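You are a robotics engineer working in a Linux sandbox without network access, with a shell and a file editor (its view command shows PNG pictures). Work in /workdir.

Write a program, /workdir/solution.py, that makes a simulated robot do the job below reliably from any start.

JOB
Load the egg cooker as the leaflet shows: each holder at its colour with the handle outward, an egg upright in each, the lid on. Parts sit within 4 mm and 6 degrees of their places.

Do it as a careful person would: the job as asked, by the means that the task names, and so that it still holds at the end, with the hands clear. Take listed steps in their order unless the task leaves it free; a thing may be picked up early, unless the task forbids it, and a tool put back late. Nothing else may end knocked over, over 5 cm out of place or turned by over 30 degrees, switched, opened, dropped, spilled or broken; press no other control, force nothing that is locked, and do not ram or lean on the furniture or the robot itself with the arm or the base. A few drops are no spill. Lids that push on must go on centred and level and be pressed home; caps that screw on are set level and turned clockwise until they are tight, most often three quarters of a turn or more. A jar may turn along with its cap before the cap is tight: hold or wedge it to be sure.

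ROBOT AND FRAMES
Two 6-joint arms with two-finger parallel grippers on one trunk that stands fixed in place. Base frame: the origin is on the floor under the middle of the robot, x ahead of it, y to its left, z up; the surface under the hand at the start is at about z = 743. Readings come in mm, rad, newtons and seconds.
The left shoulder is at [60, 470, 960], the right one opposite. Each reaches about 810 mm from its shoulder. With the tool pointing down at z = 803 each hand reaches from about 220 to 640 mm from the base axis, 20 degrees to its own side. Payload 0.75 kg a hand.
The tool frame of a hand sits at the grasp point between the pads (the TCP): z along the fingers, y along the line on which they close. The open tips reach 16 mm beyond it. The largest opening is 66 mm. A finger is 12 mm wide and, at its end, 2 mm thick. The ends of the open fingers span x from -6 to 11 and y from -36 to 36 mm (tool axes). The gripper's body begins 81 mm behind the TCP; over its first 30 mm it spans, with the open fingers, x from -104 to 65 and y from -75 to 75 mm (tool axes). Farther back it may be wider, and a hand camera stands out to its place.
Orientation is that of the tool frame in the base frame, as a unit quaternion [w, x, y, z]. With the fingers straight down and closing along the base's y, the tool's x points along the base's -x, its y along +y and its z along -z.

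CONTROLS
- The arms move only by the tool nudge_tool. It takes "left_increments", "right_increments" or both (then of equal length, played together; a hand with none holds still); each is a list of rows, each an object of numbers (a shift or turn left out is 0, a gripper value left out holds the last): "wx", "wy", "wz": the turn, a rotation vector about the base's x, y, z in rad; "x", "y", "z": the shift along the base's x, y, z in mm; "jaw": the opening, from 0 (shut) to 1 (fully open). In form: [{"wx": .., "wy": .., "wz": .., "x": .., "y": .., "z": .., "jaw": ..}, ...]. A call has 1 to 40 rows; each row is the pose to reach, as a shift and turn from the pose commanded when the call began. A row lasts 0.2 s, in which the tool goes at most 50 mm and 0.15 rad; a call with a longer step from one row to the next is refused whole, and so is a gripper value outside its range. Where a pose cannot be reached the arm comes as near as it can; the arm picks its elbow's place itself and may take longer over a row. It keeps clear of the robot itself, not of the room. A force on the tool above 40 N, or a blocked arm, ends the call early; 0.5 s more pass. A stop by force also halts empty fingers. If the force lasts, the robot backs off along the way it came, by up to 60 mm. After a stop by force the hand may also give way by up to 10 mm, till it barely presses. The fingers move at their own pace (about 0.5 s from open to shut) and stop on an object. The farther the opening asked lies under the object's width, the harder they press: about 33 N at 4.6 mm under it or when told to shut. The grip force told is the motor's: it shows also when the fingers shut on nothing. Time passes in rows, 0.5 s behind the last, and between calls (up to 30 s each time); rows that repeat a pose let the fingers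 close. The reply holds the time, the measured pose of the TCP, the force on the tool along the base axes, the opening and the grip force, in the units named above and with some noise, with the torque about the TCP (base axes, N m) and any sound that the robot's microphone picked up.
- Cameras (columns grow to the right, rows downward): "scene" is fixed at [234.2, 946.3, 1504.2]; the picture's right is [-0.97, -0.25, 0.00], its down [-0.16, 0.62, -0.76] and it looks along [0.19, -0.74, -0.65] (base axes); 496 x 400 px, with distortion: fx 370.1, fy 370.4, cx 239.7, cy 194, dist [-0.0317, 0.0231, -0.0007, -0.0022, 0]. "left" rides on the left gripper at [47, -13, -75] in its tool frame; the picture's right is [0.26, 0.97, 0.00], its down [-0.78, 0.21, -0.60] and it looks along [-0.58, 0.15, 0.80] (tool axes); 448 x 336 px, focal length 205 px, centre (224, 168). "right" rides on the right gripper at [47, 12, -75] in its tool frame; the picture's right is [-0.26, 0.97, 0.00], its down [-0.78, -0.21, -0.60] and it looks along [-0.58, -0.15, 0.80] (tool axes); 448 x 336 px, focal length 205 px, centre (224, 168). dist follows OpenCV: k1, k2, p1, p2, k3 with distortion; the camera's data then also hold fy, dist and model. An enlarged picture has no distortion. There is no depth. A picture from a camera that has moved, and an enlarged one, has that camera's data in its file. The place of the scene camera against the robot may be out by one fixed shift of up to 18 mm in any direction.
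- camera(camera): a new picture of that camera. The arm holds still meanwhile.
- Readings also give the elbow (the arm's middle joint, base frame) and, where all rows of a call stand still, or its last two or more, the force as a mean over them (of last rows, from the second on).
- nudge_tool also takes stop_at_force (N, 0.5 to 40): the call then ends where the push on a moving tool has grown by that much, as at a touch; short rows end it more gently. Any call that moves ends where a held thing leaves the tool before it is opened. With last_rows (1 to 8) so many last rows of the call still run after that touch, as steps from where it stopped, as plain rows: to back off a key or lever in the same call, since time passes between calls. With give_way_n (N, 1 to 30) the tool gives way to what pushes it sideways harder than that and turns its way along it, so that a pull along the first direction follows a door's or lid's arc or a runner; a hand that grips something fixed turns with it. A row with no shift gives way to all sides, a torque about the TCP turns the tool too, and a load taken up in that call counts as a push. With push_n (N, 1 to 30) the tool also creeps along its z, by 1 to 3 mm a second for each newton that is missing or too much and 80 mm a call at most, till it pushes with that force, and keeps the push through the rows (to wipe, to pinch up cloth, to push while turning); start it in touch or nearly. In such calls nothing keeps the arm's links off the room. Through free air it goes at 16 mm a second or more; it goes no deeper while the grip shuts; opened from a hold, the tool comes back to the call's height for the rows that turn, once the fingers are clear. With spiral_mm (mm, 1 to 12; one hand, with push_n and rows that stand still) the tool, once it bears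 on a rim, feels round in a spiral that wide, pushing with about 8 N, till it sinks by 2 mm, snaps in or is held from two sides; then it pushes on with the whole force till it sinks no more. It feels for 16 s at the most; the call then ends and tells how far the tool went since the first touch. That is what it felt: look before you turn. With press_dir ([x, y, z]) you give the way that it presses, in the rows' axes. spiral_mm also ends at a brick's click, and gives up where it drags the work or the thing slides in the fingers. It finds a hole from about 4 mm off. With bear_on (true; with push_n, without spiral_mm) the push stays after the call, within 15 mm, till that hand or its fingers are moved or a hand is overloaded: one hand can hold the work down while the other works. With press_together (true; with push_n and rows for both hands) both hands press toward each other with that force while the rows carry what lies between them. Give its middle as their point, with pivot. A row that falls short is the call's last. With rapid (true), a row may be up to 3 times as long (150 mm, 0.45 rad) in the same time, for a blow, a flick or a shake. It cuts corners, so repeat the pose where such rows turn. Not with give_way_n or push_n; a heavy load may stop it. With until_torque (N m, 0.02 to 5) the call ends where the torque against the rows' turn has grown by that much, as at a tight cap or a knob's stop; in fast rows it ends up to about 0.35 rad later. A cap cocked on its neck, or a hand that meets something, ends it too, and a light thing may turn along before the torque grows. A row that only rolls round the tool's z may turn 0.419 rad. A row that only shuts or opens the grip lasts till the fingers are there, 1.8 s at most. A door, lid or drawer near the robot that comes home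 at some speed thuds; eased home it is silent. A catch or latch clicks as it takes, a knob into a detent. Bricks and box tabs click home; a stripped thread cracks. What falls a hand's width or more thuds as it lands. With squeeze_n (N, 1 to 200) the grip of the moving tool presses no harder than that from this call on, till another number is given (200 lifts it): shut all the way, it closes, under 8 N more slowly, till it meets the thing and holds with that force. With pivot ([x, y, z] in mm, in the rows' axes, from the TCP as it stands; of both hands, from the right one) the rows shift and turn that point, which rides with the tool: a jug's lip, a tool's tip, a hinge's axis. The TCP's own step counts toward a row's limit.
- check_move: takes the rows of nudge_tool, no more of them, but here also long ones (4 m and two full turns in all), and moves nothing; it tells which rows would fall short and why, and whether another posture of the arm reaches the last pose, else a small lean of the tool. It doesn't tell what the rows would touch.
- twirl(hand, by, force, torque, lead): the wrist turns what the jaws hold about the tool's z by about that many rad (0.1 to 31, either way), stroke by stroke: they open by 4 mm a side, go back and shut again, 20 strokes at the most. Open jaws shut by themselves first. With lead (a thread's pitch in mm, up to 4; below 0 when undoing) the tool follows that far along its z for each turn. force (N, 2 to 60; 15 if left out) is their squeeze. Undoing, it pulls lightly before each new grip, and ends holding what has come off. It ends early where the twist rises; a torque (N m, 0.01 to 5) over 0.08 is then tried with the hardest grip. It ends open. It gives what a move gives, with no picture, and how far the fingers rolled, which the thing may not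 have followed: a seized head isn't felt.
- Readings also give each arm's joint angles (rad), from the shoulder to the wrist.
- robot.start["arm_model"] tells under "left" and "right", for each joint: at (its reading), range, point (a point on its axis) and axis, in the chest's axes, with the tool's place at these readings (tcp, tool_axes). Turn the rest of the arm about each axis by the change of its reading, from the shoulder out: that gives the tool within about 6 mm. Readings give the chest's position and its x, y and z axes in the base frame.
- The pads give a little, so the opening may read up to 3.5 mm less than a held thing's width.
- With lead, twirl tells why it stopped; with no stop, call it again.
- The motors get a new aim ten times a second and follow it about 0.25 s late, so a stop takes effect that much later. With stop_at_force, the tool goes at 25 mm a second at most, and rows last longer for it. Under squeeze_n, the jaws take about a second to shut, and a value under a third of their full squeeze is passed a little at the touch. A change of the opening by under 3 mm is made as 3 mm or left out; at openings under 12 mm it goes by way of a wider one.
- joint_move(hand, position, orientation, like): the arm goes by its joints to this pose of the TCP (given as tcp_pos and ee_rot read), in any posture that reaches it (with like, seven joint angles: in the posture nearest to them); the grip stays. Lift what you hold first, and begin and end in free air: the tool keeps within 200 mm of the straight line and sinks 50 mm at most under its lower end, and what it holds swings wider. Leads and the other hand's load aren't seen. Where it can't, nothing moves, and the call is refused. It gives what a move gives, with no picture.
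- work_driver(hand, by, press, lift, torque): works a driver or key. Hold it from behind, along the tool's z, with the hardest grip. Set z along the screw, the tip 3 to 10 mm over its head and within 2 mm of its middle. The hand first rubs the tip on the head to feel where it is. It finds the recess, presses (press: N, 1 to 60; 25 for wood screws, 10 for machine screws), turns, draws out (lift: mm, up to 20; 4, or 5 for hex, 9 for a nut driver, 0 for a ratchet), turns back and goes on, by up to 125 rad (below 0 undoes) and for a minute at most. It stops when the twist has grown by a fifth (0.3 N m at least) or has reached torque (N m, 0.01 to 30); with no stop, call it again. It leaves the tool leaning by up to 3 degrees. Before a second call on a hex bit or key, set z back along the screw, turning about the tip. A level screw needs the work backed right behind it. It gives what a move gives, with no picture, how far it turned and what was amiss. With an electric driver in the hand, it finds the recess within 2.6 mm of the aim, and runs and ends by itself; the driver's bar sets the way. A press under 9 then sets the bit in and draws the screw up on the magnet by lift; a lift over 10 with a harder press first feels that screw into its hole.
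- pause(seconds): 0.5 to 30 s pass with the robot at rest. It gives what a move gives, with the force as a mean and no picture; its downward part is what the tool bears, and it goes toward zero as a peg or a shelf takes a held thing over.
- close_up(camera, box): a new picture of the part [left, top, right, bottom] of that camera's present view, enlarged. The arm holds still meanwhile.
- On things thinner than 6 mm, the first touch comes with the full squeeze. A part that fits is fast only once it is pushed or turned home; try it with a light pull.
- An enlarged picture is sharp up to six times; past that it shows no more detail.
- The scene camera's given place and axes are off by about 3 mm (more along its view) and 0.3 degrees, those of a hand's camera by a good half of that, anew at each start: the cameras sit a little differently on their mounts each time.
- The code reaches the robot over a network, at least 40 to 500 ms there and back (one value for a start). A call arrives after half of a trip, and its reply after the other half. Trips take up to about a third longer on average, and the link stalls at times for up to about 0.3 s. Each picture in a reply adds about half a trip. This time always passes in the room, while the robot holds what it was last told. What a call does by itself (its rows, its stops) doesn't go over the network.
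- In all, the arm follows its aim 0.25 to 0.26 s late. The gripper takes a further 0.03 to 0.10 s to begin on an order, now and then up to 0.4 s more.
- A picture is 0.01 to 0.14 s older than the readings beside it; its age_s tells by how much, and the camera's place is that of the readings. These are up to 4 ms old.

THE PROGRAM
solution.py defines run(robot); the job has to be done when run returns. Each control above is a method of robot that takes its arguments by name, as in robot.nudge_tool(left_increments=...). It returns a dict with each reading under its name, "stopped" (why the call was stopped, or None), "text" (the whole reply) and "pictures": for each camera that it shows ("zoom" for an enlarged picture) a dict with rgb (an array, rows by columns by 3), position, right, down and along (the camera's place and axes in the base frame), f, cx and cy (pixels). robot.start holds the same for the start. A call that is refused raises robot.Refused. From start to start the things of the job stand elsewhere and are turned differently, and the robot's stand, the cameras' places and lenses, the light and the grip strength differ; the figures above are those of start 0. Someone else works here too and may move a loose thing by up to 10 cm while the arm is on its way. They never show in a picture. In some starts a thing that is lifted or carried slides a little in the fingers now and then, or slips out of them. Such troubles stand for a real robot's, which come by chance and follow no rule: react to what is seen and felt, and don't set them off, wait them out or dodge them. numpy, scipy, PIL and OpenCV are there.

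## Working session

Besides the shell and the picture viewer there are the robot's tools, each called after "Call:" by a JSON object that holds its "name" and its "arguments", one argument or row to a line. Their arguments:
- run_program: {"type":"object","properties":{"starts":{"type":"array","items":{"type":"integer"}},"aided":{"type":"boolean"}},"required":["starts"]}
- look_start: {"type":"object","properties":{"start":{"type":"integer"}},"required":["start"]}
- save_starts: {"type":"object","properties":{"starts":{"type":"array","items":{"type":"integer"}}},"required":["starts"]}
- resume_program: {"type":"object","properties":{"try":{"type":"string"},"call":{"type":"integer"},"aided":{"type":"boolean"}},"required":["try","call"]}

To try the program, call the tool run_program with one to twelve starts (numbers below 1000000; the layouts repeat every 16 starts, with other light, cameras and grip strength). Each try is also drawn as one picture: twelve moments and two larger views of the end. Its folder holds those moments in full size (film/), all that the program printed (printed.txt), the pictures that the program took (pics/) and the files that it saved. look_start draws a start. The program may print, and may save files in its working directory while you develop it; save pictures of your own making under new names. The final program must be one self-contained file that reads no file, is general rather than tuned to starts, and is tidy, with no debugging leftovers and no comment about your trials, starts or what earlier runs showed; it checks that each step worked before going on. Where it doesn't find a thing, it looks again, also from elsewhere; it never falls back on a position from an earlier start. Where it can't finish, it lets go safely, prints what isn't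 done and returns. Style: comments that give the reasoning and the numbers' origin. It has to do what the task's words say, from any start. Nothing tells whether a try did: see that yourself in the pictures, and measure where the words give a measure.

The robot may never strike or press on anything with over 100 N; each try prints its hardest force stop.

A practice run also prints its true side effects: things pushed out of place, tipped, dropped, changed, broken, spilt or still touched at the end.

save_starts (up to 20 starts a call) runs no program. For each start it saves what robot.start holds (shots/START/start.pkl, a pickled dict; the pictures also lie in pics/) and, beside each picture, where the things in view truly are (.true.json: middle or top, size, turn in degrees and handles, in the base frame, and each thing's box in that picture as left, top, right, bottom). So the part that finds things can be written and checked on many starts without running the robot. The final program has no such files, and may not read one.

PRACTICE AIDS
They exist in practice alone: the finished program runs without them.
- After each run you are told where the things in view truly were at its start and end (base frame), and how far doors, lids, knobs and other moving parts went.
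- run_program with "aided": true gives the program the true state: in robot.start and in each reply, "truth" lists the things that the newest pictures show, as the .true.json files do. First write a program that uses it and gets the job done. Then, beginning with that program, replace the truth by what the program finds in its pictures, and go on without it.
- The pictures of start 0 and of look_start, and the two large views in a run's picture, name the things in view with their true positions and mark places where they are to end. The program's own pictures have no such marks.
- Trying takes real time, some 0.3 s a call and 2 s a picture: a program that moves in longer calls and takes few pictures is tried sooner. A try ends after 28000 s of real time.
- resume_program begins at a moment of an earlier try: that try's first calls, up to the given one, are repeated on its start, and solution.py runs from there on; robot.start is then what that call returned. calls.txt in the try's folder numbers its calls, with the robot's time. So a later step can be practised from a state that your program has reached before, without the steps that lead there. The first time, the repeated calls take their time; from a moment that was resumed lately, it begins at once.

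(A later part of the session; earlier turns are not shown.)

```bash
cd /workdir && cat parts/3_vision.py
```

```text
# -------------------------------------------------------------------------------------- vision

def camera_pose(picture):
    pose = shift(*picture["position"])
    axes = np.c_[picture["right"], picture["down"], picture["along"]]
    pose[:3, :3] = Rotation.from_matrix(axes).as_matrix()
    return pose


def sample(image, pixels, method=cv2.INTER_LINEAR, border=cv2.BORDER_CONSTANT):
    """The image's values at a table of pixel positions."""
    return cv2.remap(image, np.asarray(pixels, np.float32), None, method, borderMode=border)


class View:
    """An undistorted picture.  Poses given to it are those of a shape in the camera's frame.

    `blockers` are pairs of a shape and its pose that may hide the shape looked for.
    """

    def __init__(self, rgb, focal, centre, camera):
        self.image = cv2.GaussianBlur(np.asarray(rgb, np.float32), (0, 0), 0.7)
        self.focal, self.camera = focal, camera
        self.centre = np.float32(centre) - 0.5   # OpenCV counts from a pixel's middle
        self.free = np.zeros(rgb.shape[:2], np.uint8)
        self.free[3:-3, 3:-3] = 1
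        self.fields = {}

    def pixels(self, points):
        return points[..., :2] * (self.focal / np.maximum(points[..., 2:], 1)) + self.centre

    def cover(self, points, margin):
        """Leave out of all fits what the convex hull of these points covers."""
        hull = cv2.convexHull(np.clip(self.pixels(points), -2e4, 2e4).astype(np.int32))
        cv2.fillConvexPoly(self.free, hull, 0)
        cv2.polylines(self.free, [hull], True, 0, 2 * int(margin) + 1)

    def is_free(self, points):
        return sample(self.free, self.pixels(points)[None], cv2.INTER_NEAREST)[0] > 0

    def visible(self, shape, pose, blockers, in_picture=True):
        edges = shape.seen_from(inv(pose)[:3, 3])
        if in_picture:
            edges = edges[self.is_free(moved(pose, edges[:, :3]))]
        return edges[~self.blocked(moved(pose, edges[:, :3]), blockers)]

    @staticmethod
    def blocked(points, blockers):
        hidden = np.zeros(len(points), bool)
        for shape, pose in blockers:
            middle = moved(pose, shape.corners).mean(0)
            if (norm(np.cross(unit(points), middle), axis=1) < norm(shape.high - shape.low) / 2).any():
                back = inv(pose)
                hidden |= shape.hides(moved(back, points), back[:3, 3], 0.5)
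        return hidden

    def normals(self, pose, edges):
        """Each sample's pixel, its normal in the picture and the sign of its brighter side."""
        places = self.pixels(moved(pose, edges[:, :3]))
        along, bright = (self.pixels(moved(pose, edges[:, :3] + 0.1 * edges[:, k:k + 3])) - places
                         for k in (3, 6))
        normals = unit(along)[:, ::-1] * (-1, 1)
        return places, normals, np.sign((bright * normals).sum(1))

    def field(self, blur):
        """Edge directions as (cos, sin) of the doubled angle, spread over `blur` pixels.

        Returns the field and the factor by which it is smaller than the picture.
        """
        level = max(0, round(2 * np.log2(blur)))
        if not self.fields:
            smooth = cv2.GaussianBlur(self.image, (0, 0), 0.8)
            dx, dy = cv2.Sobel(smooth, -1, 1, 0, scale=1 / 8), cv2.Sobel(smooth, -1, 0, 1, scale=1 / 8)
            doubled = np.dstack([(dx * dx - dy * dy).sum(2), 2 * (dx * dy).sum(2)])
            # Edges count alike whatever their contrast, once it is well over the grain.
            self.fields["sharp"] = doubled * (self.free / (norm(doubled, axis=2) + 12))[..., None]
        if level not in self.fields:
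            blur = 2 ** (level / 2)
            scale = min(1, 1.5 / blur)
            small = cv2.resize(self.fields["sharp"], None, fx=scale, fy=scale,
                               interpolation=cv2.INTER_AREA)
            self.fields[level] = cv2.GaussianBlur(small, (0, 0), blur * scale) * (1 + blur / 2), scale
        return self.fields[level]

    def agreement(self, pose, edges, points, blur):
        """How well the picture's edges agree with each set of `points`: `edges` moved a little."""
        field, scale = self.field(blur)
        normal_x, normal_y = self.normals(pose, edges)[1].T
        wanted = np.c_[normal_x ** 2 - normal_y ** 2, 2 * normal_x * normal_y].astype(np.float32)
        lens = np.diag([self.focal * scale, self.focal * scale, 1, 0])[:3]
        lens[:2, 2] = (self.centre + 0.5) * scale - 0.5
        found = sample(field, cv2.perspectiveTransform(points, lens))
        return found.reshape(len(points), -1) @ wanted.ravel() / len(edges)

    def seek(self, shape, pose, spread, blockers):
        """Promising poses among many drawn round `pose` with the covariance `spread`.

        The wider that leaves the search, the more are given; none if the pose is certain.
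        """
        edges = self.visible(shape, pose, blockers, in_picture=False)
        edges = edges[::1 + len(edges) // 150]
        if len(edges) < 10:
            return
        steps = np.random.default_rng(0).normal(size=(3000, 6)) @ np.linalg.cholesky(spread).T
        steps[0] = 0
        pixels = self.pixels(moved(pose @ twist(steps[:100]), edges[:, :3]))
        scatter = np.median(norm(pixels - pixels[0], axis=2))
        unlikely = 0.004 * (steps @ inv(spread) * steps).sum(1)

        def ranked(middle, scale):
            poses = middle @ twist(scale * steps)
            blur = max(1, scale * scatter / 6)
            scores = self.agreement(middle, edges, moved(poses, edges[:, :3]), blur)
            return poses[np.argsort(scale ** 2 * unlikely - scores)]

        if scatter > 1.5:
            for best in ranked(pose, 1.3)[:int(np.clip(scatter / 4, 1, 8))]:
                for scale in (0.5, 0.2, 0.08):
                    if scale * scatter > 2:
                        best = ranked(best, scale)[0]
                yield best

    def nearest_edges(self, pose, edges, reach):
        """Search along each sample's normal: the edge's pixel, the normal, and if there is one."""
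        places, normals, signs = self.normals(pose, edges)
        offsets = np.arange(-reach - 1, reach + 1.01, 0.5)
        track = places[:, None] + offsets[:, None] * normals[:, None]
        sideways = (normals[:, ::-1] * (-1, 1))[:, None]
        left, middle, right = (sample(self.image, track + k * sideways, cv2.INTER_CUBIC,
                                      cv2.BORDER_REPLICATE) for k in (-1.5, 0, 1.5))
        profile = (left + middle + right) / 3
        slope = profile[:, 2:] - profile[:, :-2]
        strength = np.where(signs[:, None] == 0, np.sqrt((slope ** 2).mean(2)),
                            slope.mean(2) * signs[:, None])
        before, here, after = strength[:, :-2], strength[:, 1:-1], strength[:, 2:]
        askew = np.sqrt(((right - left)[:, 2:-2] ** 2).mean(2)) / 3
        # A peak of over 2 grey levels a pixel that runs within about 30 degrees of the model's edge.
        peak = (here > before) & (here >= after) & (here > 2) & (askew < 0.6 * here)
        merit = peak * np.abs(here) ** 0.5 * np.exp(-(offsets[2:-2] / reach) ** 2)
        best = np.arange(len(edges)), merit.argmax(1)
        bend = np.minimum(before[best] - 2 * here[best] + after[best], -1e-6)
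        offset = offsets[2:-2][best[1]] + np.clip(0.25 * (before[best] - after[best]) / bend, -1, 1)
        return places + offset[:, None] * normals, normals, peak[best]

    def fit(self, shape, start, expected, spread, blockers):
        """Move the shape from `start` onto the picture's edges, given where it is expected.

        Returns the pose, the information matrix that the edges add, the share of the visible
        samples that lie on an edge, and their number.
        """
        pose, prior = start, inv(spread)
        per_mm = self.focal / max(moved(start, shape.corners)[:, 2].mean(), 60)
        tolerance = max(1.1, 0.6 * per_mm)   # the models are good to about 0.6 mm
        for reach in np.ceil(np.array([6, 3.5, 2, 2]) * tolerance):
            edges = self.visible(shape, pose, blockers)
            if len(edges) < 10:
                return pose, np.zeros((6, 6)), 0.0, 0
            targets, normals, found = self.nearest_edges(pose, edges, reach)
            for width in reach * np.array([0.5, 0.4, 0.3, 0.25]):
                points = moved(pose, edges[:, :3])
                misses = ((targets - self.pixels(points)) * normals).sum(1)
                depth = points[:, 2:]
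                pull = np.c_[normals, -(normals * points[:, :2] / depth).sum(1)] * self.focal / depth
                pull = pull @ pose[:3, :3]
                slopes = np.c_[pull, np.cross(edges[:, :3], pull)]
                # Robust weights; neighbouring samples err alike, so each counts for a third.
                weights = found / (1 + (misses / width) ** 2) ** 2 / (3 * (tolerance / 2) ** 2)
                information = slopes.T @ (slopes * weights[:, None])
                gradient = slopes.T @ (weights * misses) - prior @ untwist(inv(expected) @ pose)
                pose = pose @ twist(np.linalg.solve(information + prior, gradient))
        hits = int((found & (np.abs(misses) < tolerance)).sum())
        return pose, information, hits / len(edges), hits

    def shows(self, points, world):
        """Which of these points of the base frame can be seen."""
        points = moved(inv(self.camera.pose), points)
        return self.is_free(points) & ~self.blocked(points, world.blockers(self))

    def colour(self, points, blockers=()):
        """The median colour at those of the points that can be seen, or None."""
        seen = self.is_free(points) & ~self.blocked(points, blockers)
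        if seen.mean() < 0.3:
            return None
        return np.median(sample(self.image, self.pixels(points[seen])[None])[0], 0)


def colour_name(colour, metal):
    """Name a handle's or a mark's colour; bare metal beside it tells the light's cast and strength."""
    if colour is None or metal is None:
        return None
    relative = (colour + 1) / (metal + 1)
    hue, saturation, value = cv2.cvtColor(np.float32([[relative]]), cv2.COLOR_RGB2HSV)[0, 0]
    if saturation < 0.3 or value * saturation < 0.13:
        return "white" if value > 0.65 else "black"
    hues = {"red": 0, "yellow": 52, "green": 125, "blue": 215}
    return min(hues, key=lambda name: abs(wrapped(hue - hues[name], 360)))
```

```bash
cd /workdir && cat parts/4_belief.py
```

```text
# ------------------------------------------------------------------------------ what is where

class Belief:
    """A Kalman filter over the errors of all frames, six numbers to a frame."""

    def __init__(self):
        self.errors = np.zeros(0)
        self.covariance = np.zeros((0, 0))

    def new_slot(self):
        self.errors = np.pad(self.errors, (0, 6))
        self.covariance = np.pad(self.covariance, (0, 6))
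        return np.arange(len(self.errors) - 6, len(self.errors))

    def predict(self, camera, frame):
        """The frame's pose as the camera should see it, and its derivatives by the errors."""
        expected = inv(camera.pose) @ frame.pose
        slopes = np.zeros((6, len(self.errors)))
        for index in np.union1d(camera.slots(), frame.slots()):
            self.errors[index] += 1e-5
            slopes[:, index] = untwist(inv(camera.pose @ expected) @ frame.pose) / 1e-5
            self.errors[index] -= 1e-5
        return expected, slopes

    def correct(self, slopes, spread, step, information):
        """Take in a fit that moved a predicted pose with covariance `spread` by `step`."""
        gain = self.covariance @ slopes.T @ inv(spread)
        self.errors += gain @ step
        self.covariance -= gain @ (spread - inv(inv(spread) + information)) @ gain.T
        self.covariance = (self.covariance + self.covariance.T) / 2


def doubt(level, height, tilt, yaw):
    """Standard deviations of a pose's six numbers, from mm and degrees."""
    return np.array([level, level, height, tilt * DEG, tilt * DEG, yaw * DEG])


class Frame:
    """A pose relative to a parent frame (None for the base), with an error that is estimated."""

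    def __init__(self, belief, parent, base, deviation):
        self.belief, self.slot = belief, belief.new_slot()
        self.parent, self.base = parent, base
        self.fade(0, deviation)

    @property
    def local(self):
        return self.base @ twist(self.belief.errors[self.slot])

    @property
    def pose(self):
        return self.parent.pose @ self.local if self.parent else self.local

    def slots(self):
        return np.r_[self.parent.slots(), self.slot] if self.parent else self.slot

    def attach(self, parent, pose):
        """From now on the frame rides on `parent`, starting from `pose` in the base frame."""
        self.parent, self.base = parent, inv(parent.pose) @ pose
        self.fade(0, np.zeros(6))

    def loosen(self, deviation, axes=None):
        """Add doubt, along and about its own axes or those of another pose in the base frame."""
        axes = np.eye(4) if axes is None else inv(self.pose) @ axes
        turn, lever = axes[:3, :3], np.cross(axes[:3, 3], axes[:3, :3].T).T
        factor = np.block([[turn, lever], [0 * turn, turn]]) * deviation
        self.belief.covariance[np.ix_(self.slot, self.slot)] += factor @ factor.T

    def fade(self, kept, deviation):
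        """Forget the error's estimate but for the share `kept`."""
        self.belief.errors[self.slot] *= kept
        self.belief.covariance[self.slot] *= kept
        self.belief.covariance[:, self.slot] *= kept
        self.loosen(np.sqrt(1 - kept ** 2) * deviation)


class Thing(Frame):
    def __init__(self, shape, parent, pose):
        super().__init__(parent.belief, parent, inv(parent.pose) @ pose, np.zeros(6))
        self.shape = shape
        self.votes = Counter()  # a holder's colour as the pictures have shown it

    @property
    def colour(self):
        return max(self.votes, key=self.votes.get, default=None)

    @property
    def middle(self):
        return moved(self.pose, self.shape.corners).mean(0)

    def surroundings(self, margin):
        """The corners of a box round the thing."""
        corners = moved(self.pose, self.shape.corners)
        return corners + margin * np.sign(corners - self.middle)

    def __str__(self):
        return f"{self.colour} holder" if self.colour else NAMES[self.shape]


WORK_AREA = (190, -720, 950, 860)   # x and y from and to: what the arms reach, and a little more
FIT_NOISE = doubt(0.2, 0.3, 0.15, 0.1)  # what the models' own errors leave open in one picture
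# Shares of samples that lie on an edge.  A true fit has 0.6 even in a poor picture, but a wide
# search finds as much in clutter.  Beyond a clean fit there is no need to search on.
GOOD_FIT, SURE_FIT, CLEAN_FIT = 0.55, 0.7, 0.88


def handle_colour(view, pose, blockers):
    handle = KNOB + lattice((-3, 3), (-2, 2), (-6, 0, 6))
    ring = circle(0, 0, RING, 23, 12)[:, :3]
    return colour_name(*(view.colour(moved(pose, points), blockers) for points in (handle, ring)))


class World:
    """The things found so far, and the means to find and follow them in pictures."""

    def __init__(self):
        self.belief = Belief()
        self.table = Frame(self.belief, None, shift(z=743), doubt(0, 10, 0, 0))
        self.things = []
        self.vacated = {}   # shape: the place from which such a thing has last gone

    def all(self, shape):
        return [thing for thing in self.things if thing.shape is shape]

    @property
    def height(self):
        return self.table.pose[2, 3]

    def forget(self, thing):
        debug_say("forget", thing, thing.pose[:3, 3])  # DEBUG
        self.things.remove(thing)
        self.vacated[thing.shape] = np.r_[thing.middle[:2], self.height]

    def blockers(self, view, but=None):
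        back = inv(view.camera.pose)
        return [(thing.shape, back @ thing.pose) for thing in self.things if thing is not but]

    def share_in_view(self, view, thing):
        pose = inv(view.camera.pose) @ thing.pose
        return (len(view.visible(thing.shape, pose, self.blockers(view, thing)))
                / len(thing.shape.seen_from(inv(pose)[:3, 3])))

    def match(self, view, thing, seek=True):
        """Fit the thing to a picture: the share of samples that agree (0 if it is not there),
        the pose, and the arguments for correcting the belief."""
        expected, slopes = self.belief.predict(view.camera, thing)
        spread = slopes @ self.belief.covariance @ slopes.T + np.diag(FIT_NOISE ** 2)
        # Distance comes from apparent size, which blur and bevels falsify by about 0.15 mm a side.
        sight = inv(expected)[:3, 3] * 0.15 / thing.shape.radius
        spread[:3, :3] += np.outer(sight, sight)
        blockers = self.blockers(view, thing)
        fits = [view.fit(thing.shape, expected, expected, spread, blockers)]
        for start in view.seek(thing.shape, expected, spread, blockers) if seek else ():
            fits.append(view.fit(thing.shape, start, expected, spread, blockers))
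            if fits[-1][2] > CLEAN_FIT:
                break
        pose, information, quality, hits = max(fits, key=lambda fit: fit[2] * fit[3])
        step = untwist(inv(expected) @ pose)
        surprise = step @ inv(spread) @ step
        debug_fit(view, thing, pose, blockers, quality, hits, step, surprise)  # DEBUG
        needed = SURE_FIT if len(fits) > 4 and thing.shape is COOKER else GOOD_FIT
        good = quality >= needed and hits >= 20 and surprise < 40   # 6 is usual for six numbers
        return good * quality, pose, (slopes, spread, step, information)

    def observe(self, view, thing, nudged=False, seek=True):
        """Correct all estimates by a picture of the thing; False if it is not where expected.

        With `nudged` it may have been pushed or have slid a little, if that fits clearly better.
        """
        quality, pose, correction = self.match(view, thing, seek)
        if nudged and quality < CLEAN_FIT:
            before = self.belief.covariance.copy()
            standing = thing.parent is self.table and tilt_of(thing.pose) < 1
            thing.loosen(doubt(6, 0, 0, 6) if standing else doubt(4, 4, 5, 5), shift(*thing.middle))
            loose = self.match(view, thing)
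            if loose[0] > quality + 0.1:
                quality, pose, correction = loose
            else:
                self.belief.covariance = before
        if quality:
            self.belief.correct(*correction)
            name = thing.shape is HOLDER and handle_colour(view, pose, self.blockers(view, thing))
            if name:
                thing.votes[name] += view.focal / pose[2, 3]
        return quality > 0

    def candidates(self, view, shape, rest, area):
        """Places and turns on the table at which the picture resembles the shape, best first."""
        back, skin = inv(view.camera.pose), moved(rest, shape.skin)
        radius = norm(skin[:, :2], axis=1).max()
        period = shape.period if rest is shape.rests[0] else 2 * np.pi
        step = 4 if radius < 60 else 6
        yaws = np.arange(0, period or 1e-3, 1.5 * step / radius)
        if shape is LEAFLET:    # it is there to be read, so it faces the robot more or less
            yaws = yaws[np.sin(yaws) < -0.6]
        side = 24 * step    # within a patch this wide the shape shows the same edges
        offsets = lattice(*[np.arange(0, side, step) - side / 2] * 2, [0])
        found = []
        for x, y in lattice(np.arange(area[0], area[2], side), np.arange(area[1], area[3], side)):
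            middle = np.array([x + side / 2, y + side / 2, self.height])
            places = middle + offsets
            usable = view.is_free(moved(back, places + (0, 0, min(skin[:, 2].max(), 30))))
            for thing in self.things:
                if {thing.shape, shape} != {EGG, BOARD}:
                    local = moved(inv(thing.pose), places + (0, 0, 10))
                    usable &= ((local < thing.shape.low) | (local > thing.shape.high)).any(1)
            if not usable.any():
                continue
            places, slides = places[usable], np.float32(offsets[usable] @ back[:3, :3].T)
            for yaw in yaws:
                pose = back @ flat(*middle, yaw) @ rest
                edges = shape.seen_from(inv(pose)[:3, 3], 1 + len(shape.edges) // 100)
                points = np.repeat(slides[:, None], len(edges), 1)
                points += np.float32(moved(pose, edges[:, :3]))
                blur = 0.55 * step * view.focal / max(pose[2, 3], 100)
                scores = view.agreement(pose, edges, points, blur)
                found += [(scores[k], *places[k], yaw)
                          for k in np.argsort(-scores)[:2 if period else 60]]
        chosen = []
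        for _, x, y, z, yaw in sorted(found, reverse=True)[:3000]:
            if all(np.hypot(x - a, y - b) > 2.5 * step
                   or abs(wrapped(yaw - c, period or 1)) * radius > 5 * step for a, b, c in chosen):
                chosen.append((x, y, yaw))
                yield back @ flat(x, y, z, yaw) @ rest

    def discover(self, view, shape, wanted, area):
        """Add up to `wanted` things of this shape that are on the table and not yet known.

        Toppled ones are looked for as well once such a thing has gone from where it was.
        """
        fits, blockers = [], self.blockers(view)
        for rest in shape.rests[:None if shape in self.vacated else 1]:
            deviation = doubt(8, 4, 0.3, 8) if rest is shape.rests[0] else doubt(7, 7, 6, 6)
            spread = np.diag(deviation ** 2)
            for pose in itertools.islice(self.candidates(view, shape, rest, area), 8 + 8 * wanted):
                start = next(view.seek(shape, pose, spread / 6, blockers), pose)
                pose, _, quality, hits = view.fit(shape, start, pose, spread, blockers)
                fits.append((quality ** 2 * hits, pose, spread, rest))
        for _, pose, spread, rest in sorted(fits, key=lambda fit: -fit[0]):
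            # Those taken meanwhile may hide parts of this one, so it is judged anew.
            pose, _, quality, hits = view.fit(shape, pose, pose, spread / 9, self.blockers(view))
            needed = 0.3 * len(shape.seen_from(inv(pose)[:3, 3]))
            debug_cand(view, shape, pose, quality, hits, needed)  # DEBUG
            if hits >= needed and quality >= (SURE_FIT if hits < 150 else GOOD_FIT):
                wanted -= self.admit(view, shape, rest, pose)
            if not wanted:
                break

    def admit(self, view, shape, rest, pose):
        """Make a thing of a fit if its colour is right and its place is free."""
        blockers, height = self.blockers(view), self.height
        found, upright = view.camera.pose @ pose @ inv(rest), rest is shape.rests[0]
        deviation = doubt(30, 0.3, 0.1, 10) if upright else doubt(30, 2, 4, 10)
        taken = [None] + [thing.colour for thing in self.things]
        if shape is HOLDER and handle_colour(view, pose, blockers) in taken:
            return False
        if shape is EGG:
            shell = view.colour(moved(pose, lattice((-8, 0, 8), (-8, 0, 8), (26, 38))), blockers)
            if shell is None or shell[0] < 80 or shell[0] < 1.15 * shell[2]:   # brown and lit
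                return False
            if any((np.abs((inv(board.pose) @ found)[:2, 3]) < BOARD.high[:2]).all()
                   for board in self.all(BOARD)):
                height += EGG_IN_BOARD if upright else 2 * EGG_IN_BOARD
                if EGG in self.vacated:     # after a fall it may lean in its hole
                    deviation = doubt(30, 2, 12, 10)
        eye = view.camera.pose[:3, 3]   # slide it along the line of sight onto what it stands on
        place = eye + (found[:3, 3] - eye) * (height - eye[2]) / (found[2, 3] - eye[2])
        standing = flat(*place, yaw_of(found)) @ rest
        others = [thing for thing in self.things if {thing.shape, shape} != {EGG, BOARD}]
        middle = moved(standing, shape.corners).mean(0)
        if (clearance(moved(standing, shape.skin)[None], others)[0] < -4
                or any(norm(thing.middle - middle) < 30 for thing in others)):
            return False
        thing = Thing(shape, self.table, standing)
        thing.loosen(deviation, shift(*middle))
        if not self.observe(view, thing, seek=False):
            return False
        self.things.append(thing)
        debug_say("found", thing, thing.middle, round(tilt_of(thing.pose) / DEG))  # DEBUG
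        return True


def clearance(points, things, limit=25.0):
    """For each set of points, its least distance from the things' solids, up to `limit`."""
    flat_points = points.reshape(-1, 3)
    x, y, z = np.ascontiguousarray(flat_points.T, np.float32)
    nearest = np.full(len(flat_points), limit, np.float32)
    for shape, pose in [(thing.shape, thing.pose) for thing in things] + [(PEDESTAL, np.eye(4))]:
        corners = moved(pose, shape.corners)
        low, high = corners.min(0) - limit, corners.max(0) + limit
        near = np.flatnonzero((z < high[2]) & (x > low[0]) & (x < high[0])
                              & (y > low[1]) & (y < high[1]))
        if len(near):
            nearest[near] = np.minimum(nearest[near],
                                       shape.distance(moved(inv(pose), flat_points[near])))
    return nearest.reshape(points.shape[:-1]).min(-1)
```

```bash
cd /workdir && cat parts/5_arm.py
```

```text
# ---------------------------------------------------------------------------- cameras and arms

class Camera(Frame):
    def __init__(self, robot, name, belief, parent, deviation):
        picture = robot.start["pictures"][name]
        pose = camera_pose(picture)
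        super().__init__(belief, parent, inv(parent.pose) @ pose if parent else pose, deviation)
        self.robot, self.name = robot, name
        self.focal, self.centre = picture["f"], np.array([picture["cx"], picture["cy"]])
        self.size = np.array(picture["rgb"].shape[1::-1])

    def view(self, points, per_mm):
        """A picture of the points with so many pixels to a mm, stitched from close-ups."""
        seen = moved(inv(self.pose), points)
        pixels = seen[:, :2] / np.maximum(seen[:, 2:], 30) * self.focal + self.centre
        zoom = np.clip(per_mm * seen[:, 2].max() / self.focal, 1, 6)   # no detail past six times
        tile = self.size / zoom
        low = np.clip(pixels.min(0), 0, self.size - tile / 2)
        high = np.clip(pixels.max(0), low + tile / 2, self.size)
        counts = np.ceil((high - low) / (0.92 * tile))   # the overlap allows for the distortion
        size, centre = ((high - low) * zoom).astype(int), (self.centre - low) * zoom
        canvas = np.zeros((size[1], size[0], 4), np.uint8)
        hull = cv2.convexHull(np.float32(pixels))
        for index in lattice(np.arange(counts[0]), np.arange(counts[1])):
            middle = low + (index + 0.5) * (high - low) / counts
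            if cv2.pointPolygonTest(hull, middle.tolist(), True) < -0.4 * norm(tile):
                continue
            corner = np.clip(middle - tile / 2, 0, self.size - tile)
            part = np.round(np.r_[corner, corner + tile]).astype(int).tolist()
            picture = self.robot.close_up(camera=self.name, box=part)["pictures"]["zoom"]
            scale = zoom * self.focal / picture["f"]
            offset = centre - 0.5 - scale * (np.array([picture["cx"], picture["cy"]]) - 0.5)
            layer = cv2.warpAffine(cv2.cvtColor(np.uint8(picture["rgb"]), cv2.COLOR_RGB2RGBA),
                                   np.c_[scale * np.eye(2), offset], size.tolist(),
                                   flags=cv2.INTER_CUBIC)
            filled = cv2.erode(layer[..., 3], np.ones((5, 5))) == 255
            canvas[filled] = layer[filled]
        view = View(canvas[..., :3], zoom * self.focal, centre, self)
        view.free &= cv2.erode(canvas[..., 3], np.ones((11, 11))) > 0
        return view


# The arm as `arm_model` describes it: the upper arm is cranked by BEND, the wrist is spherical.
UPPER_ARM, FOREARM, HAND_LENGTH, BEND = 305.85, 300.0, 199.75, 0.196
LOWEST = np.array([-2.6, -1.7, BEND + 0.16, -2.2, 0.15, -3.04])     # short of the joints' stops,
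HIGHEST = np.array([2.6, 1.215, 3.0, 2.2, 2.19, 3.04])              # a straight elbow or wrist
RESERVE = np.array([0.1, 0.025, 0.15, 0.1, 0.1, 0.12])  # plans leave this much for corrections
REACH = 596.0   # from shoulder to wrist, with that reserve
PARKED = np.array([1.3, -0.6, 1.9, 0, 1.5, 0])      # swung outward, clear of the scene's view
SLACK = doubt(0.6, 0.6, 0.1, 0.1)   # what the arm's constant errors leave unexplained at the tool


class Arm(Frame):
    """One arm.  As a frame it is the tool, and its six errors are those of the joint readings.

    Joint angles here leave out the reading's idle third one, and count alike on both sides.
    """

    def __init__(self, robot, world, side):
        sign = 1 if side == "left" else -1
        self.stand = Frame(world.belief, None, shift(60, 470 * sign, 960), doubt(5, 2, 0.5, 0))
        super().__init__(world.belief, self.stand, None, np.repeat([0.7, 2.5], 3) * DEG)
        self.robot, self.world, self.side = robot, world, side
        self.mirror = np.array([-sign, 1, 1, -sign, 1, -sign])
        self.parked = PARKED * (sign, 1, 1, 1, 1, 1)
        self.held = self.command = None
        self.read(robot.start)
        self.tool = Frame(world.belief, self, np.eye(4), SLACK)
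        self.camera = Camera(robot, side, world.belief, self.tool, doubt(1.7, 2.2, 0.2, 0.2))

    def read(self, reply):
        self.reply = reply
        self.reading = np.delete(reply[f"{self.side}_joint angles"], 2) * self.mirror
        self.opening = reply[f"{self.side}_width"]

    @property
    def joints(self):
        return self.reading + self.belief.errors[self.slot]

    @property
    def shoulder(self):
        return self.stand.pose[:3, 3]

    @property
    def pose(self):
        return self.forward(self.joints)[0]

    def forward(self, joints, as_read=False):
        """The tool's pose and the places of the wrist and the elbow, truly or as they are read."""
        turn, lift, bend, roll, pitch, spin = np.moveaxis(joints, -1, 0)
        stand = self.stand.base if as_read else self.stand.pose
        elbow = stand @ about("z", turn) @ about("y", lift + BEND) @ shift(z=UPPER_ARM)
        wrist = elbow @ about("y", bend - BEND) @ shift(z=FOREARM)
        hand = about("z", roll) @ about("y", pitch) @ about("z", spin) @ shift(z=HAND_LENGTH)
        return wrist @ hand, wrist[..., :3, 3], elbow[..., :3, 3]

    def inverse(self, tool):
        """The joint angles, elbow up; beyond the arm's reach they lie outside the limits."""
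        wrist = inv(self.stand.pose) @ tool @ (inv(self.tool.local) @ shift(z=-HAND_LENGTH))
        x, y, z = np.moveaxis(wrist[..., :3, 3], -1, 0)
        bend = np.arccos(np.clip((x * x + y * y + z * z - UPPER_ARM ** 2 - FOREARM ** 2)
                                 / (2 * UPPER_ARM * FOREARM), -1, 1))
        turn = np.arctan2(y, x)
        lift = (np.arctan2(np.hypot(x, y), z)
                - np.arctan2(FOREARM * np.sin(bend), UPPER_ARM + FOREARM * np.cos(bend)))
        hand = about("y", -lift - bend) @ about("z", -turn) @ wrist
        roll = np.arctan2(hand[..., 1, 2], hand[..., 0, 2])
        spin = np.arctan2(hand[..., 2, 1], -hand[..., 2, 0])
        return np.stack([turn, lift - BEND, bend + BEND, roll, tilt_of(hand), spin], -1)

    def allows(self, joints, reserve=1.0):
        reading, margin = joints - self.belief.errors[self.slot], reserve * RESERVE
        return ((reading > LOWEST + margin) & (reading < HIGHEST - margin)).all(-1)

    def nearest_joints(self, tool):
        """Joint angles within the limits that come close to the poses."""
        errors = self.belief.errors[self.slot]
        joints = self.inverse(self.drawn_in(tool, REACH + 7))
        return np.clip(joints, LOWEST + errors, HIGHEST + errors)

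    def drawn_in(self, tool, reach=REACH):
        """The poses, shifted level toward the shoulder as far as the reach demands."""
        wrist = tool[..., :3, 3] - HAND_LENGTH * tool[..., :3, 2] - self.shoulder
        out = norm(wrist[..., :2], axis=-1)
        excess = np.maximum(out - np.sqrt(np.maximum(reach ** 2 - wrist[..., 2] ** 2, 4e4)), 0)
        return shift(-wrist[..., 0] * excess / out, -wrist[..., 1] * excess / out) @ tool

    def room(self, joints, opening, things):
        """The least distance of the hand and the forearm from the things and the table."""
        tool, wrist, elbow = self.forward(joints)
        points = moved(np.float32(tool), np.float32(hand_skin(opening)))
        rooms = [clearance(points, things), points[..., 2].min(-1) - self.world.height,
                 clearance(np.linspace(wrist, elbow, 9, axis=-2), things, 70) - 45]
        for thing in things:    # a handle is so small that it could pass between those points
            if thing.shape is HOLDER and norm(tool[:, :3, 3] - thing.middle, axis=1).min() < 200:
                top = moved(np.float32(inv(tool) @ thing.pose), np.float32(KNOB_TOP))
                rooms.append(HAND.distance(top.reshape(-1, 3)).reshape(len(top), -1).min(1))
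        return np.minimum.reduce(rooms)

    def lead(self, joints, directions):
        """By how much the command has to lead the joints, against gravity and friction.

        Weights (kg), softness (rad per N m) and friction (rad) are fitted to slow moves.
        """
        def energy(angles):
            tool, wrist, elbow = self.forward(angles)
            return 0.00981 * (0.86 * elbow[..., 2] + 0.88 * wrist[..., 2] + 0.32 * tool[..., 2, 3])
        load = (energy(joints[:, None] + 1e-4 * np.eye(6)) - energy(joints)[:, None]) / 1e-4
        friction = (3.7, 3.2, 4.5, 2.5, 2, 4.5) + np.abs(load) * (0, 1.25, 1.1, 0, 0, 0)
        return (load * (0, 2.8, 2.8, 4, 4, 0) + directions * friction) / 1000

    def at_ease(self):
        """The command that holds the arm where it is without straining against anything."""
        return np.clip(self.reading + self.lead(self.reading[None], 0)[0], LOWEST, HIGHEST)

    def take_over(self):
        """Rows count from the commanded pose, which is known only once it has been given."""
        self.command = self.at_ease()
        pose = self.forward(self.command, as_read=True)[0]
        turn = np.roll(Rotation.from_matrix(pose[:3, :3]).as_quat(), 1)
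        try:
            self.read(self.robot.joint_move(
                hand=self.side, position=pose[:3, 3].tolist(), orientation=turn.tolist(),
                like=np.insert(self.command * self.mirror, 2, 0).tolist()))
        except self.robot.Refused:
            debug_say("joint_move refused")  # DEBUG
            self.command = self.reading

    def send(self, commands, opening=None, **options):
        """One call of nudge_tool, with a row for each set of commanded joint angles."""
        poses = self.forward(np.vstack([self.command, commands]), as_read=True)[0]
        steps = np.c_[poses[1:, :3, 3] - poses[0, :3, 3], untwist(poses[1:] @ inv(poses[0]))[:, 3:]]
        jaw = {} if opening is None else {"jaw": float(np.clip(opening / 66, 0, 1))}
        rows = [dict(zip(("x", "y", "z", "wx", "wy", "wz"), row), **jaw) for row in steps.tolist()]
        before = self.reading
        try:
            self.read(self.robot.nudge_tool(**{f"{self.side}_increments": rows}, **options))
            stop = self.reply["stopped"] or next((key for key in self.reply if "reach" in key), "")
        except self.robot.Refused as refusal:
            stop = refusal
        self.command = commands[-1]
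        self.tool.fade(0.98 * np.exp(-norm(self.reading - before)), SLACK)
        debug_send(self, commands, opening, options)  # DEBUG
        if stop:
            self.take_over()
            raise Trouble(f"the {self.side} arm did not finish its move: {stop}")

    def in_rows(self, start, path, pace, turn):
        """Joint angles along a path, so dense that the tool goes and turns no more than this."""
        track = [start]
        for goal in path:
            poses = self.forward(np.linspace(track[-1], goal, 21))[0]
            steps = untwist(inv(poses[:-1]) @ poses[1:])
            rows = 20 * max(norm(steps[:, :3], axis=1).max() / pace,
                            norm(steps[:, 3:], axis=1).max() / turn)
            track += list(np.linspace(track[-1], goal, int(rows) + 2)[1:])
        return np.array(track)

    def follow(self, path, pace, opening=None):
        """Move through true joint angles, with the tool going up to `pace` mm in a row."""
        if not self.allows(np.array(path), -0.4).all():
            raise Trouble(f"the {self.side} arm cannot reach that pose")
        track = self.in_rows(self.joints, path, pace, 0.09) - self.belief.errors[self.slot]
        directions = np.clip(np.diff(track, axis=0) / 0.001, -1, 1)
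        commands = np.clip(track[1:] + self.lead(track[1:], directions), LOWEST, HIGHEST)
        commands = self.in_rows(self.command, commands, 48, 0.13)[1:]   # a row's own limits
        # A call's turn is a single rotation vector, so it has to stay well under half a turn.
        for part in np.array_split(commands, np.ceil(len(commands) / 26)):
            self.send(part, opening)

    def settle(self, tool, points, tolerance, keen=(0, 0, 0)):
        """Correct the pose until these points of the tool are within `tolerance` of their aims.

        Height counts half, and a miss along the direction `keen` threefold.
        """
        goal, extra = self.inverse(tool), 0
        for attempt in range(14):
            miss = moved(tool, points) - moved(self.tool.pose, points)
            miss = np.maximum(norm(miss * (1, 1, 0.5), axis=1), 3 * np.abs(miss @ keen))
            debug_settle(self, tool, miss)  # DEBUG
            if miss.max() < tolerance * max(1, attempt / 7):    # friction scatters by about 0.6 mm
                break
            before = goal - self.joints
            self.follow([goal + extra], 10)
            after = goal - self.joints      # a joint that sticks is urged on
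            extra = np.where(before * after > 0, extra + np.clip(0.6 * after, -0.003, 0.003), 0)

    def press(self, tool, depth):
        """Aim below a pose, by the joints that a force from below would load.

        Aiming straight down would bend the wrist on as well and drag the thing by about 2 mm.
        """
        joints = self.inverse(tool)
        slopes = (self.forward(joints + 1e-4 * np.eye(6))[0][:, 2, 3]
                  - self.forward(joints)[0][2, 3]) / 1e-4
        self.follow([joints - depth * slopes / (slopes @ slopes)], 3)

    def grip(self, opening, **options):
        """Work the fingers.  They shake the arm, which would creep if it were under strain."""
        self.send(self.at_ease()[None])
        self.send(np.tile(self.command, (3, 1)), opening, **options)

    def hide(self, view, opening=None):
        """Leave out of a view what this arm covers in it."""
        back = inv(view.camera.pose)
        for finger in finger_sections(opening or self.opening, FINGER[:, 0]):
            for piece in np.concatenate([finger[:-1], finger[1:]], 1):
                view.cover(moved(back @ self.tool.pose, piece), 6)
        if view.camera is not self.camera:
            view.cover(moved(back @ self.tool.pose, HAND.skin), 6)
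            _, wrist, elbow = self.forward(self.joints)
            for link in moved(back, np.array([[wrist, elbow], [elbow, self.shoulder]])):
                view.cover(link, 45 * view.focal / max(link[:, 2].min(), 200))

    def look(self):
        picture = self.robot.camera(camera=self.side)["pictures"][self.side]
        view = View(picture["rgb"], self.camera.focal, self.camera.centre, self.camera)
        self.hide(view)
        return view
```

```bash
cd /workdir && cat parts/6_plan.py
```

```text
# ------------------------------------------------------------------------------------ planning

def pinch(tips, width, azimuths, cost=0.0, beyond=0.0, lean=78, rolls=(0,)):
    """Grasps round one place of the finger tips' middle: tool poses, widths and costs.

    The fingers close along one of the `azimuths` and reach `beyond` that place.  The tool leans
    about the closing line by up to `lean`, and across it by one of the `rolls` (all in degrees).
    """
    azimuth, lean, roll = lattice(azimuths, np.arange(-lean, lean + 1, 6), rolls).T * DEG
    poses = (shift(*tips) @ about("z", azimuth) @ about("x", roll) @ about("y", np.pi + lean)
             @ shift(z=beyond) @ shift(*-TIP))
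    costs = cost + (lean / (40 * DEG)) ** 2 + (roll / (14 * DEG)) ** 2
    return poses, np.full(len(poses), width), costs


class Grasps:
    """The ways to hold one kind of thing: those pinches in which only the tips touch it."""

    def __init__(self, shape, squeeze, pinches):
        poses, widths, costs = map(np.concatenate, zip(*pinches))
        skin = moved(poses, hand_skin(widths + 10))
        free = shape.distance(skin.reshape(-1, 3)).reshape(len(poses), -1).min(1) > 1.5
        self.poses, self.widths, self.costs = poses[free], widths[free], costs[free]
        self.squeeze = squeeze


GRASPS = {
    GUARD: Grasps(GUARD, 200, [pinch((0, 0, 20), 4, [0]), pinch((0, 0, 22), 44, [90], 3)]),
    # A grid whose fin is out of reach can still be brought nearer by a pair of its walls.
    GRID: Grasps(GRID, 200, [pinch((0, 0, 36), 4, [0]), pinch((0, 0, 40), 44, [90], 3, 4)]
                 + [pinch((11 * side, 0, 41), 4, [0], 2) for side in SIDES]
                 + [pinch((35 * side, 37, 14), 16, [90, 270], 6) for side in SIDES]
                 + [pinch((68, 0, 14), 24, [0, 180], 6)]),
    HOLDER: Grasps(HOLDER, 200, [pinch(KNOB - (0, 0, 3), 12, [0, 180], 0, 2),
                                 pinch(KNOB - (0, 0, 3), 18, [90, 270], 0.5, 2)]),
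    LID: Grasps(LID, 200, [pinch((0, 0, 24), 22, range(0, 180, 15), 0, 4)]),
    # Eggs get a light squeeze.  A deep grasp is the safest, but the corner cells may only have
    # room for one that ends above the waist.
    EGG: Grasps(EGG, 12, [pinch((0, 0, EGG_WAIST), 43, [0], 0, 5)]
                + [pinch((0, 0, EGG_WAIST), 43, [0], cost, beyond, 48, range(-18, 19, 6))
                   for cost, beyond in ((1, 1), (2, -3), (4, -6))]),
}
WIDE_GAP, NARROW_GAP = 22.0, 6.0    # fingers wider than a thing: on the table, in the cooker
REGRASP = 2.5   # what setting a thing down and taking it anew costs in itself


class Place:
    """Where a thing stands or is to stand, relative to the frame that carries it.

    The last `depth` mm of the way there are a close fit; above them it keeps `aside`.
    """

    def __init__(self, shape, parent, local, depth=0.0, aside=(0, 0, 0)):
        self.shape, self.parent, self.local, self.depth = shape, parent, local, depth
        self.in_cooker = isinstance(parent, Thing)
        self.gap = NARROW_GAP if self.in_cooker else WIDE_GAP
        self.aside = parent.pose[:3, :3] @ aside
        under = PEDESTAL.high[0] + 15 - moved(self.pose, shape.corners)[:, 0].min()
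        self.aside[0] += max(under, 0)

    @property
    def pose(self):
        return self.parent.pose @ self.local

    def turns(self):
        """The turns about z with which the thing stands there just as well."""
        step = self.shape.period or (5 if self.in_cooker else 15) * DEG
        return about("z", np.arange(0, 359 * DEG, step))

    def error(self, thing):
        """How far the thing's middle is from its place there, in mm, and its turn in degrees."""
        middle = shift(z=self.shape.high[2] / 2)
        pose = inv(self.pose @ middle) @ thing.pose @ middle
        yaw = wrapped(yaw_of(pose), self.shape.period) if self.shape.period else 0
        return untwist(pose @ about("z", yaw - yaw_of(pose))) / doubt(1, 1, 1, 1)


class Planner:
    """Chooses grasps and ways that the arms can reach and that keep clear of all known things."""

    def __init__(self, world, arms):
        self.world, self.arms = world, arms

    def others(self, thing):
        return [other for other in self.world.things if thing not in (other, other.parent)]

    def cruise(self):
        """The height at which things pass over all but the leaflet, even over those not yet found."""
        unknown = (HOLDER if self.world.all(LEAFLET) else LEAFLET).high[2] + self.world.height
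        held = [arm.held for arm in self.arms]
        return 22 + max([unknown] + [thing.surroundings(0)[:, 2].max() for thing in self.world.things
                                     if thing.shape is not LEAFLET and thing not in held])

    def way_up(self, arm, tools, place):
        """The tool poses along which a held thing leaves its place: [..., step, pose]."""
        first = place.depth + 10
        last = max(self.cruise() - place.pose[2, 3], first + 12)
        rises = np.r_[0, first, np.linspace(first + 8, last, 5)]
        aside = np.outer(rises > first, place.aside)
        poses = shift(aside[:, 0], aside[:, 1], rises) @ tools[..., None, :, :]
        poses[..., 2:, :, :] = arm.drawn_in(poses[..., 2:, :, :], REACH + (4 if arm.held else 0))
        return poses

    def way_back(self, arm, tools):
        """The tool poses along which the empty hand leaves a grasp: back, then up."""
        back = tools[..., None, :, :] @ shift(z=-np.array([0.0, 20, 45]))
        last = back[..., 2:, :, :]
        rise = np.maximum(self.cruise() + 20 - last[..., 2, 3], 20) * (0.4, 1)
        return np.concatenate([back, arm.drawn_in(shift(z=rise) @ last)], -3)

    def access(self, arm, thing, place, grasps, openings):
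        """The cost of taking or leaving the thing at the place: [turn, grasp].

        Once the thing is in the hand, the reserves that the plan kept may be used up.
        """
        reserve, least = (0.2, -3) if arm.held else (1, -1)
        tools = place.pose @ place.turns()[:, None] @ grasps
        openings = np.broadcast_to(openings, tools.shape[:2])
        others, lifted = self.others(thing), self.way_up(arm, tools, place)
        joints = arm.inverse(np.concatenate([self.way_back(arm, tools), lifted[:, :, 1::2]], 2))
        room = np.where(arm.allows(joints, reserve).all(2)
                        & arm.allows(arm.inverse(lifted), reserve).all(2), 25.0, -np.inf)
        for step in range(joints.shape[2]):
            alive = room > least
            if alive.any():
                room[alive] = np.minimum(room[alive],
                                         arm.room(joints[alive, step], openings[alive], others))
        # Where the arm has to draw in as it lifts, the thing needs room beside its straight way.
        poses = lifted[:, :, 2:] @ inv(grasps)[:, None]
        sway = norm(poses[..., :2, 3] - place.pose[:2, 3] - place.aside[:2], axis=-1)
        check = (sway > 1) & (room > least)[..., None]
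        if check.any():
            check[check] = clearance(moved(poses[check], thing.shape.skin), others) < 6 + least
            room[check.any(2)] = -np.inf
        # The hand follows its path to within about 3 mm, so coming closer than 8 mm has a cost.
        return np.where(room > least, (np.maximum(8 - room, 0) / 3) ** 2, np.inf)

    def options(self, thing, place):
        """The cost of each grasp at the place, and the best turn for it: [arm, grasp] each."""
        grasps = GRASPS[thing.shape]
        costs = np.array([self.access(arm, thing, place, grasps.poses, grasps.widths + place.gap)
                          for arm in self.arms])
        return costs.min(1) + grasps.costs / 2, costs.argmin(1)

    def blindness(self, arm, shape):
        """A cost for each grasp in which the hand's camera sees too little to aim the thing."""
        grasps, costs = GRASPS[shape], []
        if shape is EGG:    # it sits right before the camera in every grasp
            return 0 * grasps.costs
        view = View(np.zeros((*arm.camera.size[::-1], 3)), arm.camera.focal, arm.camera.centre,
                    arm.camera)
        arm.hide(view, grasps.widths[0])
        for pose in inv(grasps.poses @ arm.camera.local):
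            costs.append((max(90 - len(view.visible(shape, pose, [])), 0) / 22) ** 2)
        return costs

    def free_spots(self, thing):
        """A few roomy spots on the table at which the thing can be set down and taken anew."""
        others, radius = self.others(thing), norm(thing.shape.high - thing.shape.low) / 2
        spots = lattice(np.arange(200, 620, 15), np.arange(-450, 600, 15), [self.world.height])
        room = clearance(spots[:, None] + lattice([0], [0], (3, 20, 60, 100)), others, 200) - radius
        reaches = np.array([norm(spots[:, :2] - arm.shoulder[:2], axis=1) for arm in self.arms])
        chosen = []
        for reach in [reaches.max(0)] * 3 + [reaches.min(0)] * 2:   # for both arms, then for either
            cost = (np.maximum(reach - 540, 0) + 2 * np.maximum(60 - room, 0)
                    + 0.05 * norm(spots - thing.pose[:3, 3], axis=1))
            cost[room < 15] = np.inf
            for spot in chosen:
                cost[norm(spots - spot, axis=1) < 55] = np.inf
            if np.isfinite(cost.min()):
                chosen.append(spots[cost.argmin()])
        return chosen

    def stops(self, thing):
        """Places on the table for the thing: upright, and lying too if it lies now."""
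        rests = thing.shape.rests
        lying = max(rests, key=lambda rest: rest[2, :3] @ thing.pose[2, :3])
        for spot in self.free_spots(thing):
            for yaw in np.arange(0, 360, 30) * DEG:
                if yaw < (thing.shape.period or 1e-3):
                    yield Place(thing.shape, self.world.table, flat(*spot[:2], 0, yaw))
                if lying is not rests[0]:
                    yield Place(thing.shape, self.world.table, flat(*spot[:2], 0, yaw) @ lying)

    def first_leg(self, thing, start, goal):
        """How to move the thing next: arm, grasp, turn, and the goal or a place on the way."""
        taking, turns = self.options(thing, start)
        blind = [self.blindness(arm, thing.shape) for arm in self.arms]
        places, leaving = [goal], self.options(thing, goal)[0][None] + blind
        costs = taking + leaving
        for stop in self.stops(thing):
            if not costs.min() > taking.min() + leaving[0].min() + REGRASP + 1:
                break
            places.append(stop)
            leaving = np.vstack([leaving, self.options(thing, stop)[0][None]])
            onward = np.r_[0, np.full(len(places) - 1, np.inf)][:, None, None]
            for _ in range(3):  # the cost from each stop on, by way of up to three in all
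                legs = leaving[1:] + (leaving + onward).min(0)
                onward[1:] = REGRASP + legs.min((1, 2), keepdims=True)
            costs = taking + leaving + onward
        if not np.isfinite(costs.min()):
            debug_say("no way", taking.min(1), leaving[0].min(1))  # DEBUG
            raise Trouble(f"no hand can bring the {thing} to its place")
        target, arm, grasp = np.unravel_index(costs.argmin(), costs.shape)
        debug_plan(self, thing, taking, leaving, costs, places, target, arm, grasp)  # DEBUG
        return self.arms[arm], grasp, start.turns()[turns[arm, grasp]], places[target]

    def route(self, arm, goal):
        """Joint angles to pass on the way to `goal`, so that the hand and its load stay clear."""
        others, ends = self.others(arm.held), np.array([arm.joints, goal])
        routes = [[arm.joints, goal]]
        for rise, reach in lattice((30, 70, 130), (REACH, 520, 440)):
            raised = arm.inverse(arm.drawn_in(shift(z=rise) @ arm.forward(ends)[0], reach))
            routes.append([arm.joints, *np.clip(raised, LOWEST + RESERVE, HIGHEST - RESERVE), goal])
        rooms = []
        for route in routes:
            joints = np.vstack([np.linspace(a, b, 3 + int(np.abs(b - a) @ (30, 30, 25, 12, 12, 6)))
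                                for a, b in zip(route, route[1:])])
            room = arm.room(joints, 66.0, others)
            if arm.held:
                skin = moved(arm.forward(joints)[0] @ arm.held.local, arm.held.shape.skin)
                room = np.minimum.reduce([room, clearance(skin, others),
                                          skin[..., 2].min(1) - self.world.height])
            rooms.append(room.min())
            if rooms[-1] > min(18, room[0] - 2, room[-1] - 2):
                return route[1:]
        if max(rooms) < 4:
            raise Trouble(f"the {arm.side} arm has no clear way")
        return routes[int(np.argmax(rooms))][1:]

    def viewpoints(self, arm, point):
        """Safe joint angles at which the hand's camera sees the point above its fingers."""
        azimuth, lean, roll, distance = lattice(
            np.arange(0, 360, 30) * DEG, np.array([12, 28, 44, 58]) * DEG,
            np.arange(0, 360, 45) * DEG, (240, 330, 440)).T
        eyes = shift(*point) @ about("z", azimuth) @ about("y", np.pi - lean) @ shift(z=-distance)
        tools = eyes @ about("z", roll) @ about("x", -20 * DEG) @ inv(arm.camera.local)
        joints = arm.inverse(tools)
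        good = arm.allows(joints) & (tools[:, 2, 3] > self.cruise() + 40) & (tools[:, 2, 2] < -0.5)
        if good.any():
            good[good] = arm.room(joints[good], 66.0, self.world.things) >= 25
        for thing in self.world.all(COOKER) + self.world.all(LEAFLET):
            back = inv(thing.pose)
            good &= ~thing.shape.hides(moved(back, eyes[:, :3, 3]), moved(back, point)[0], 0)
        costs = distance / 100 + 3 * lean + np.abs(joints[:, 5]) / 2
        return joints[good][np.argsort(costs[good], kind="stable")]

    def park(self, but=None):
        for arm in self.arms:
            if arm is not but and norm(arm.joints - arm.parked) > 0.3:
                arm.follow(self.route(arm, arm.parked), 36)

    def travel(self, arm, joints, opening=None):
        self.park(but=arm)
        arm.follow(self.route(arm, joints), 25 if arm.held else 36, opening)
```

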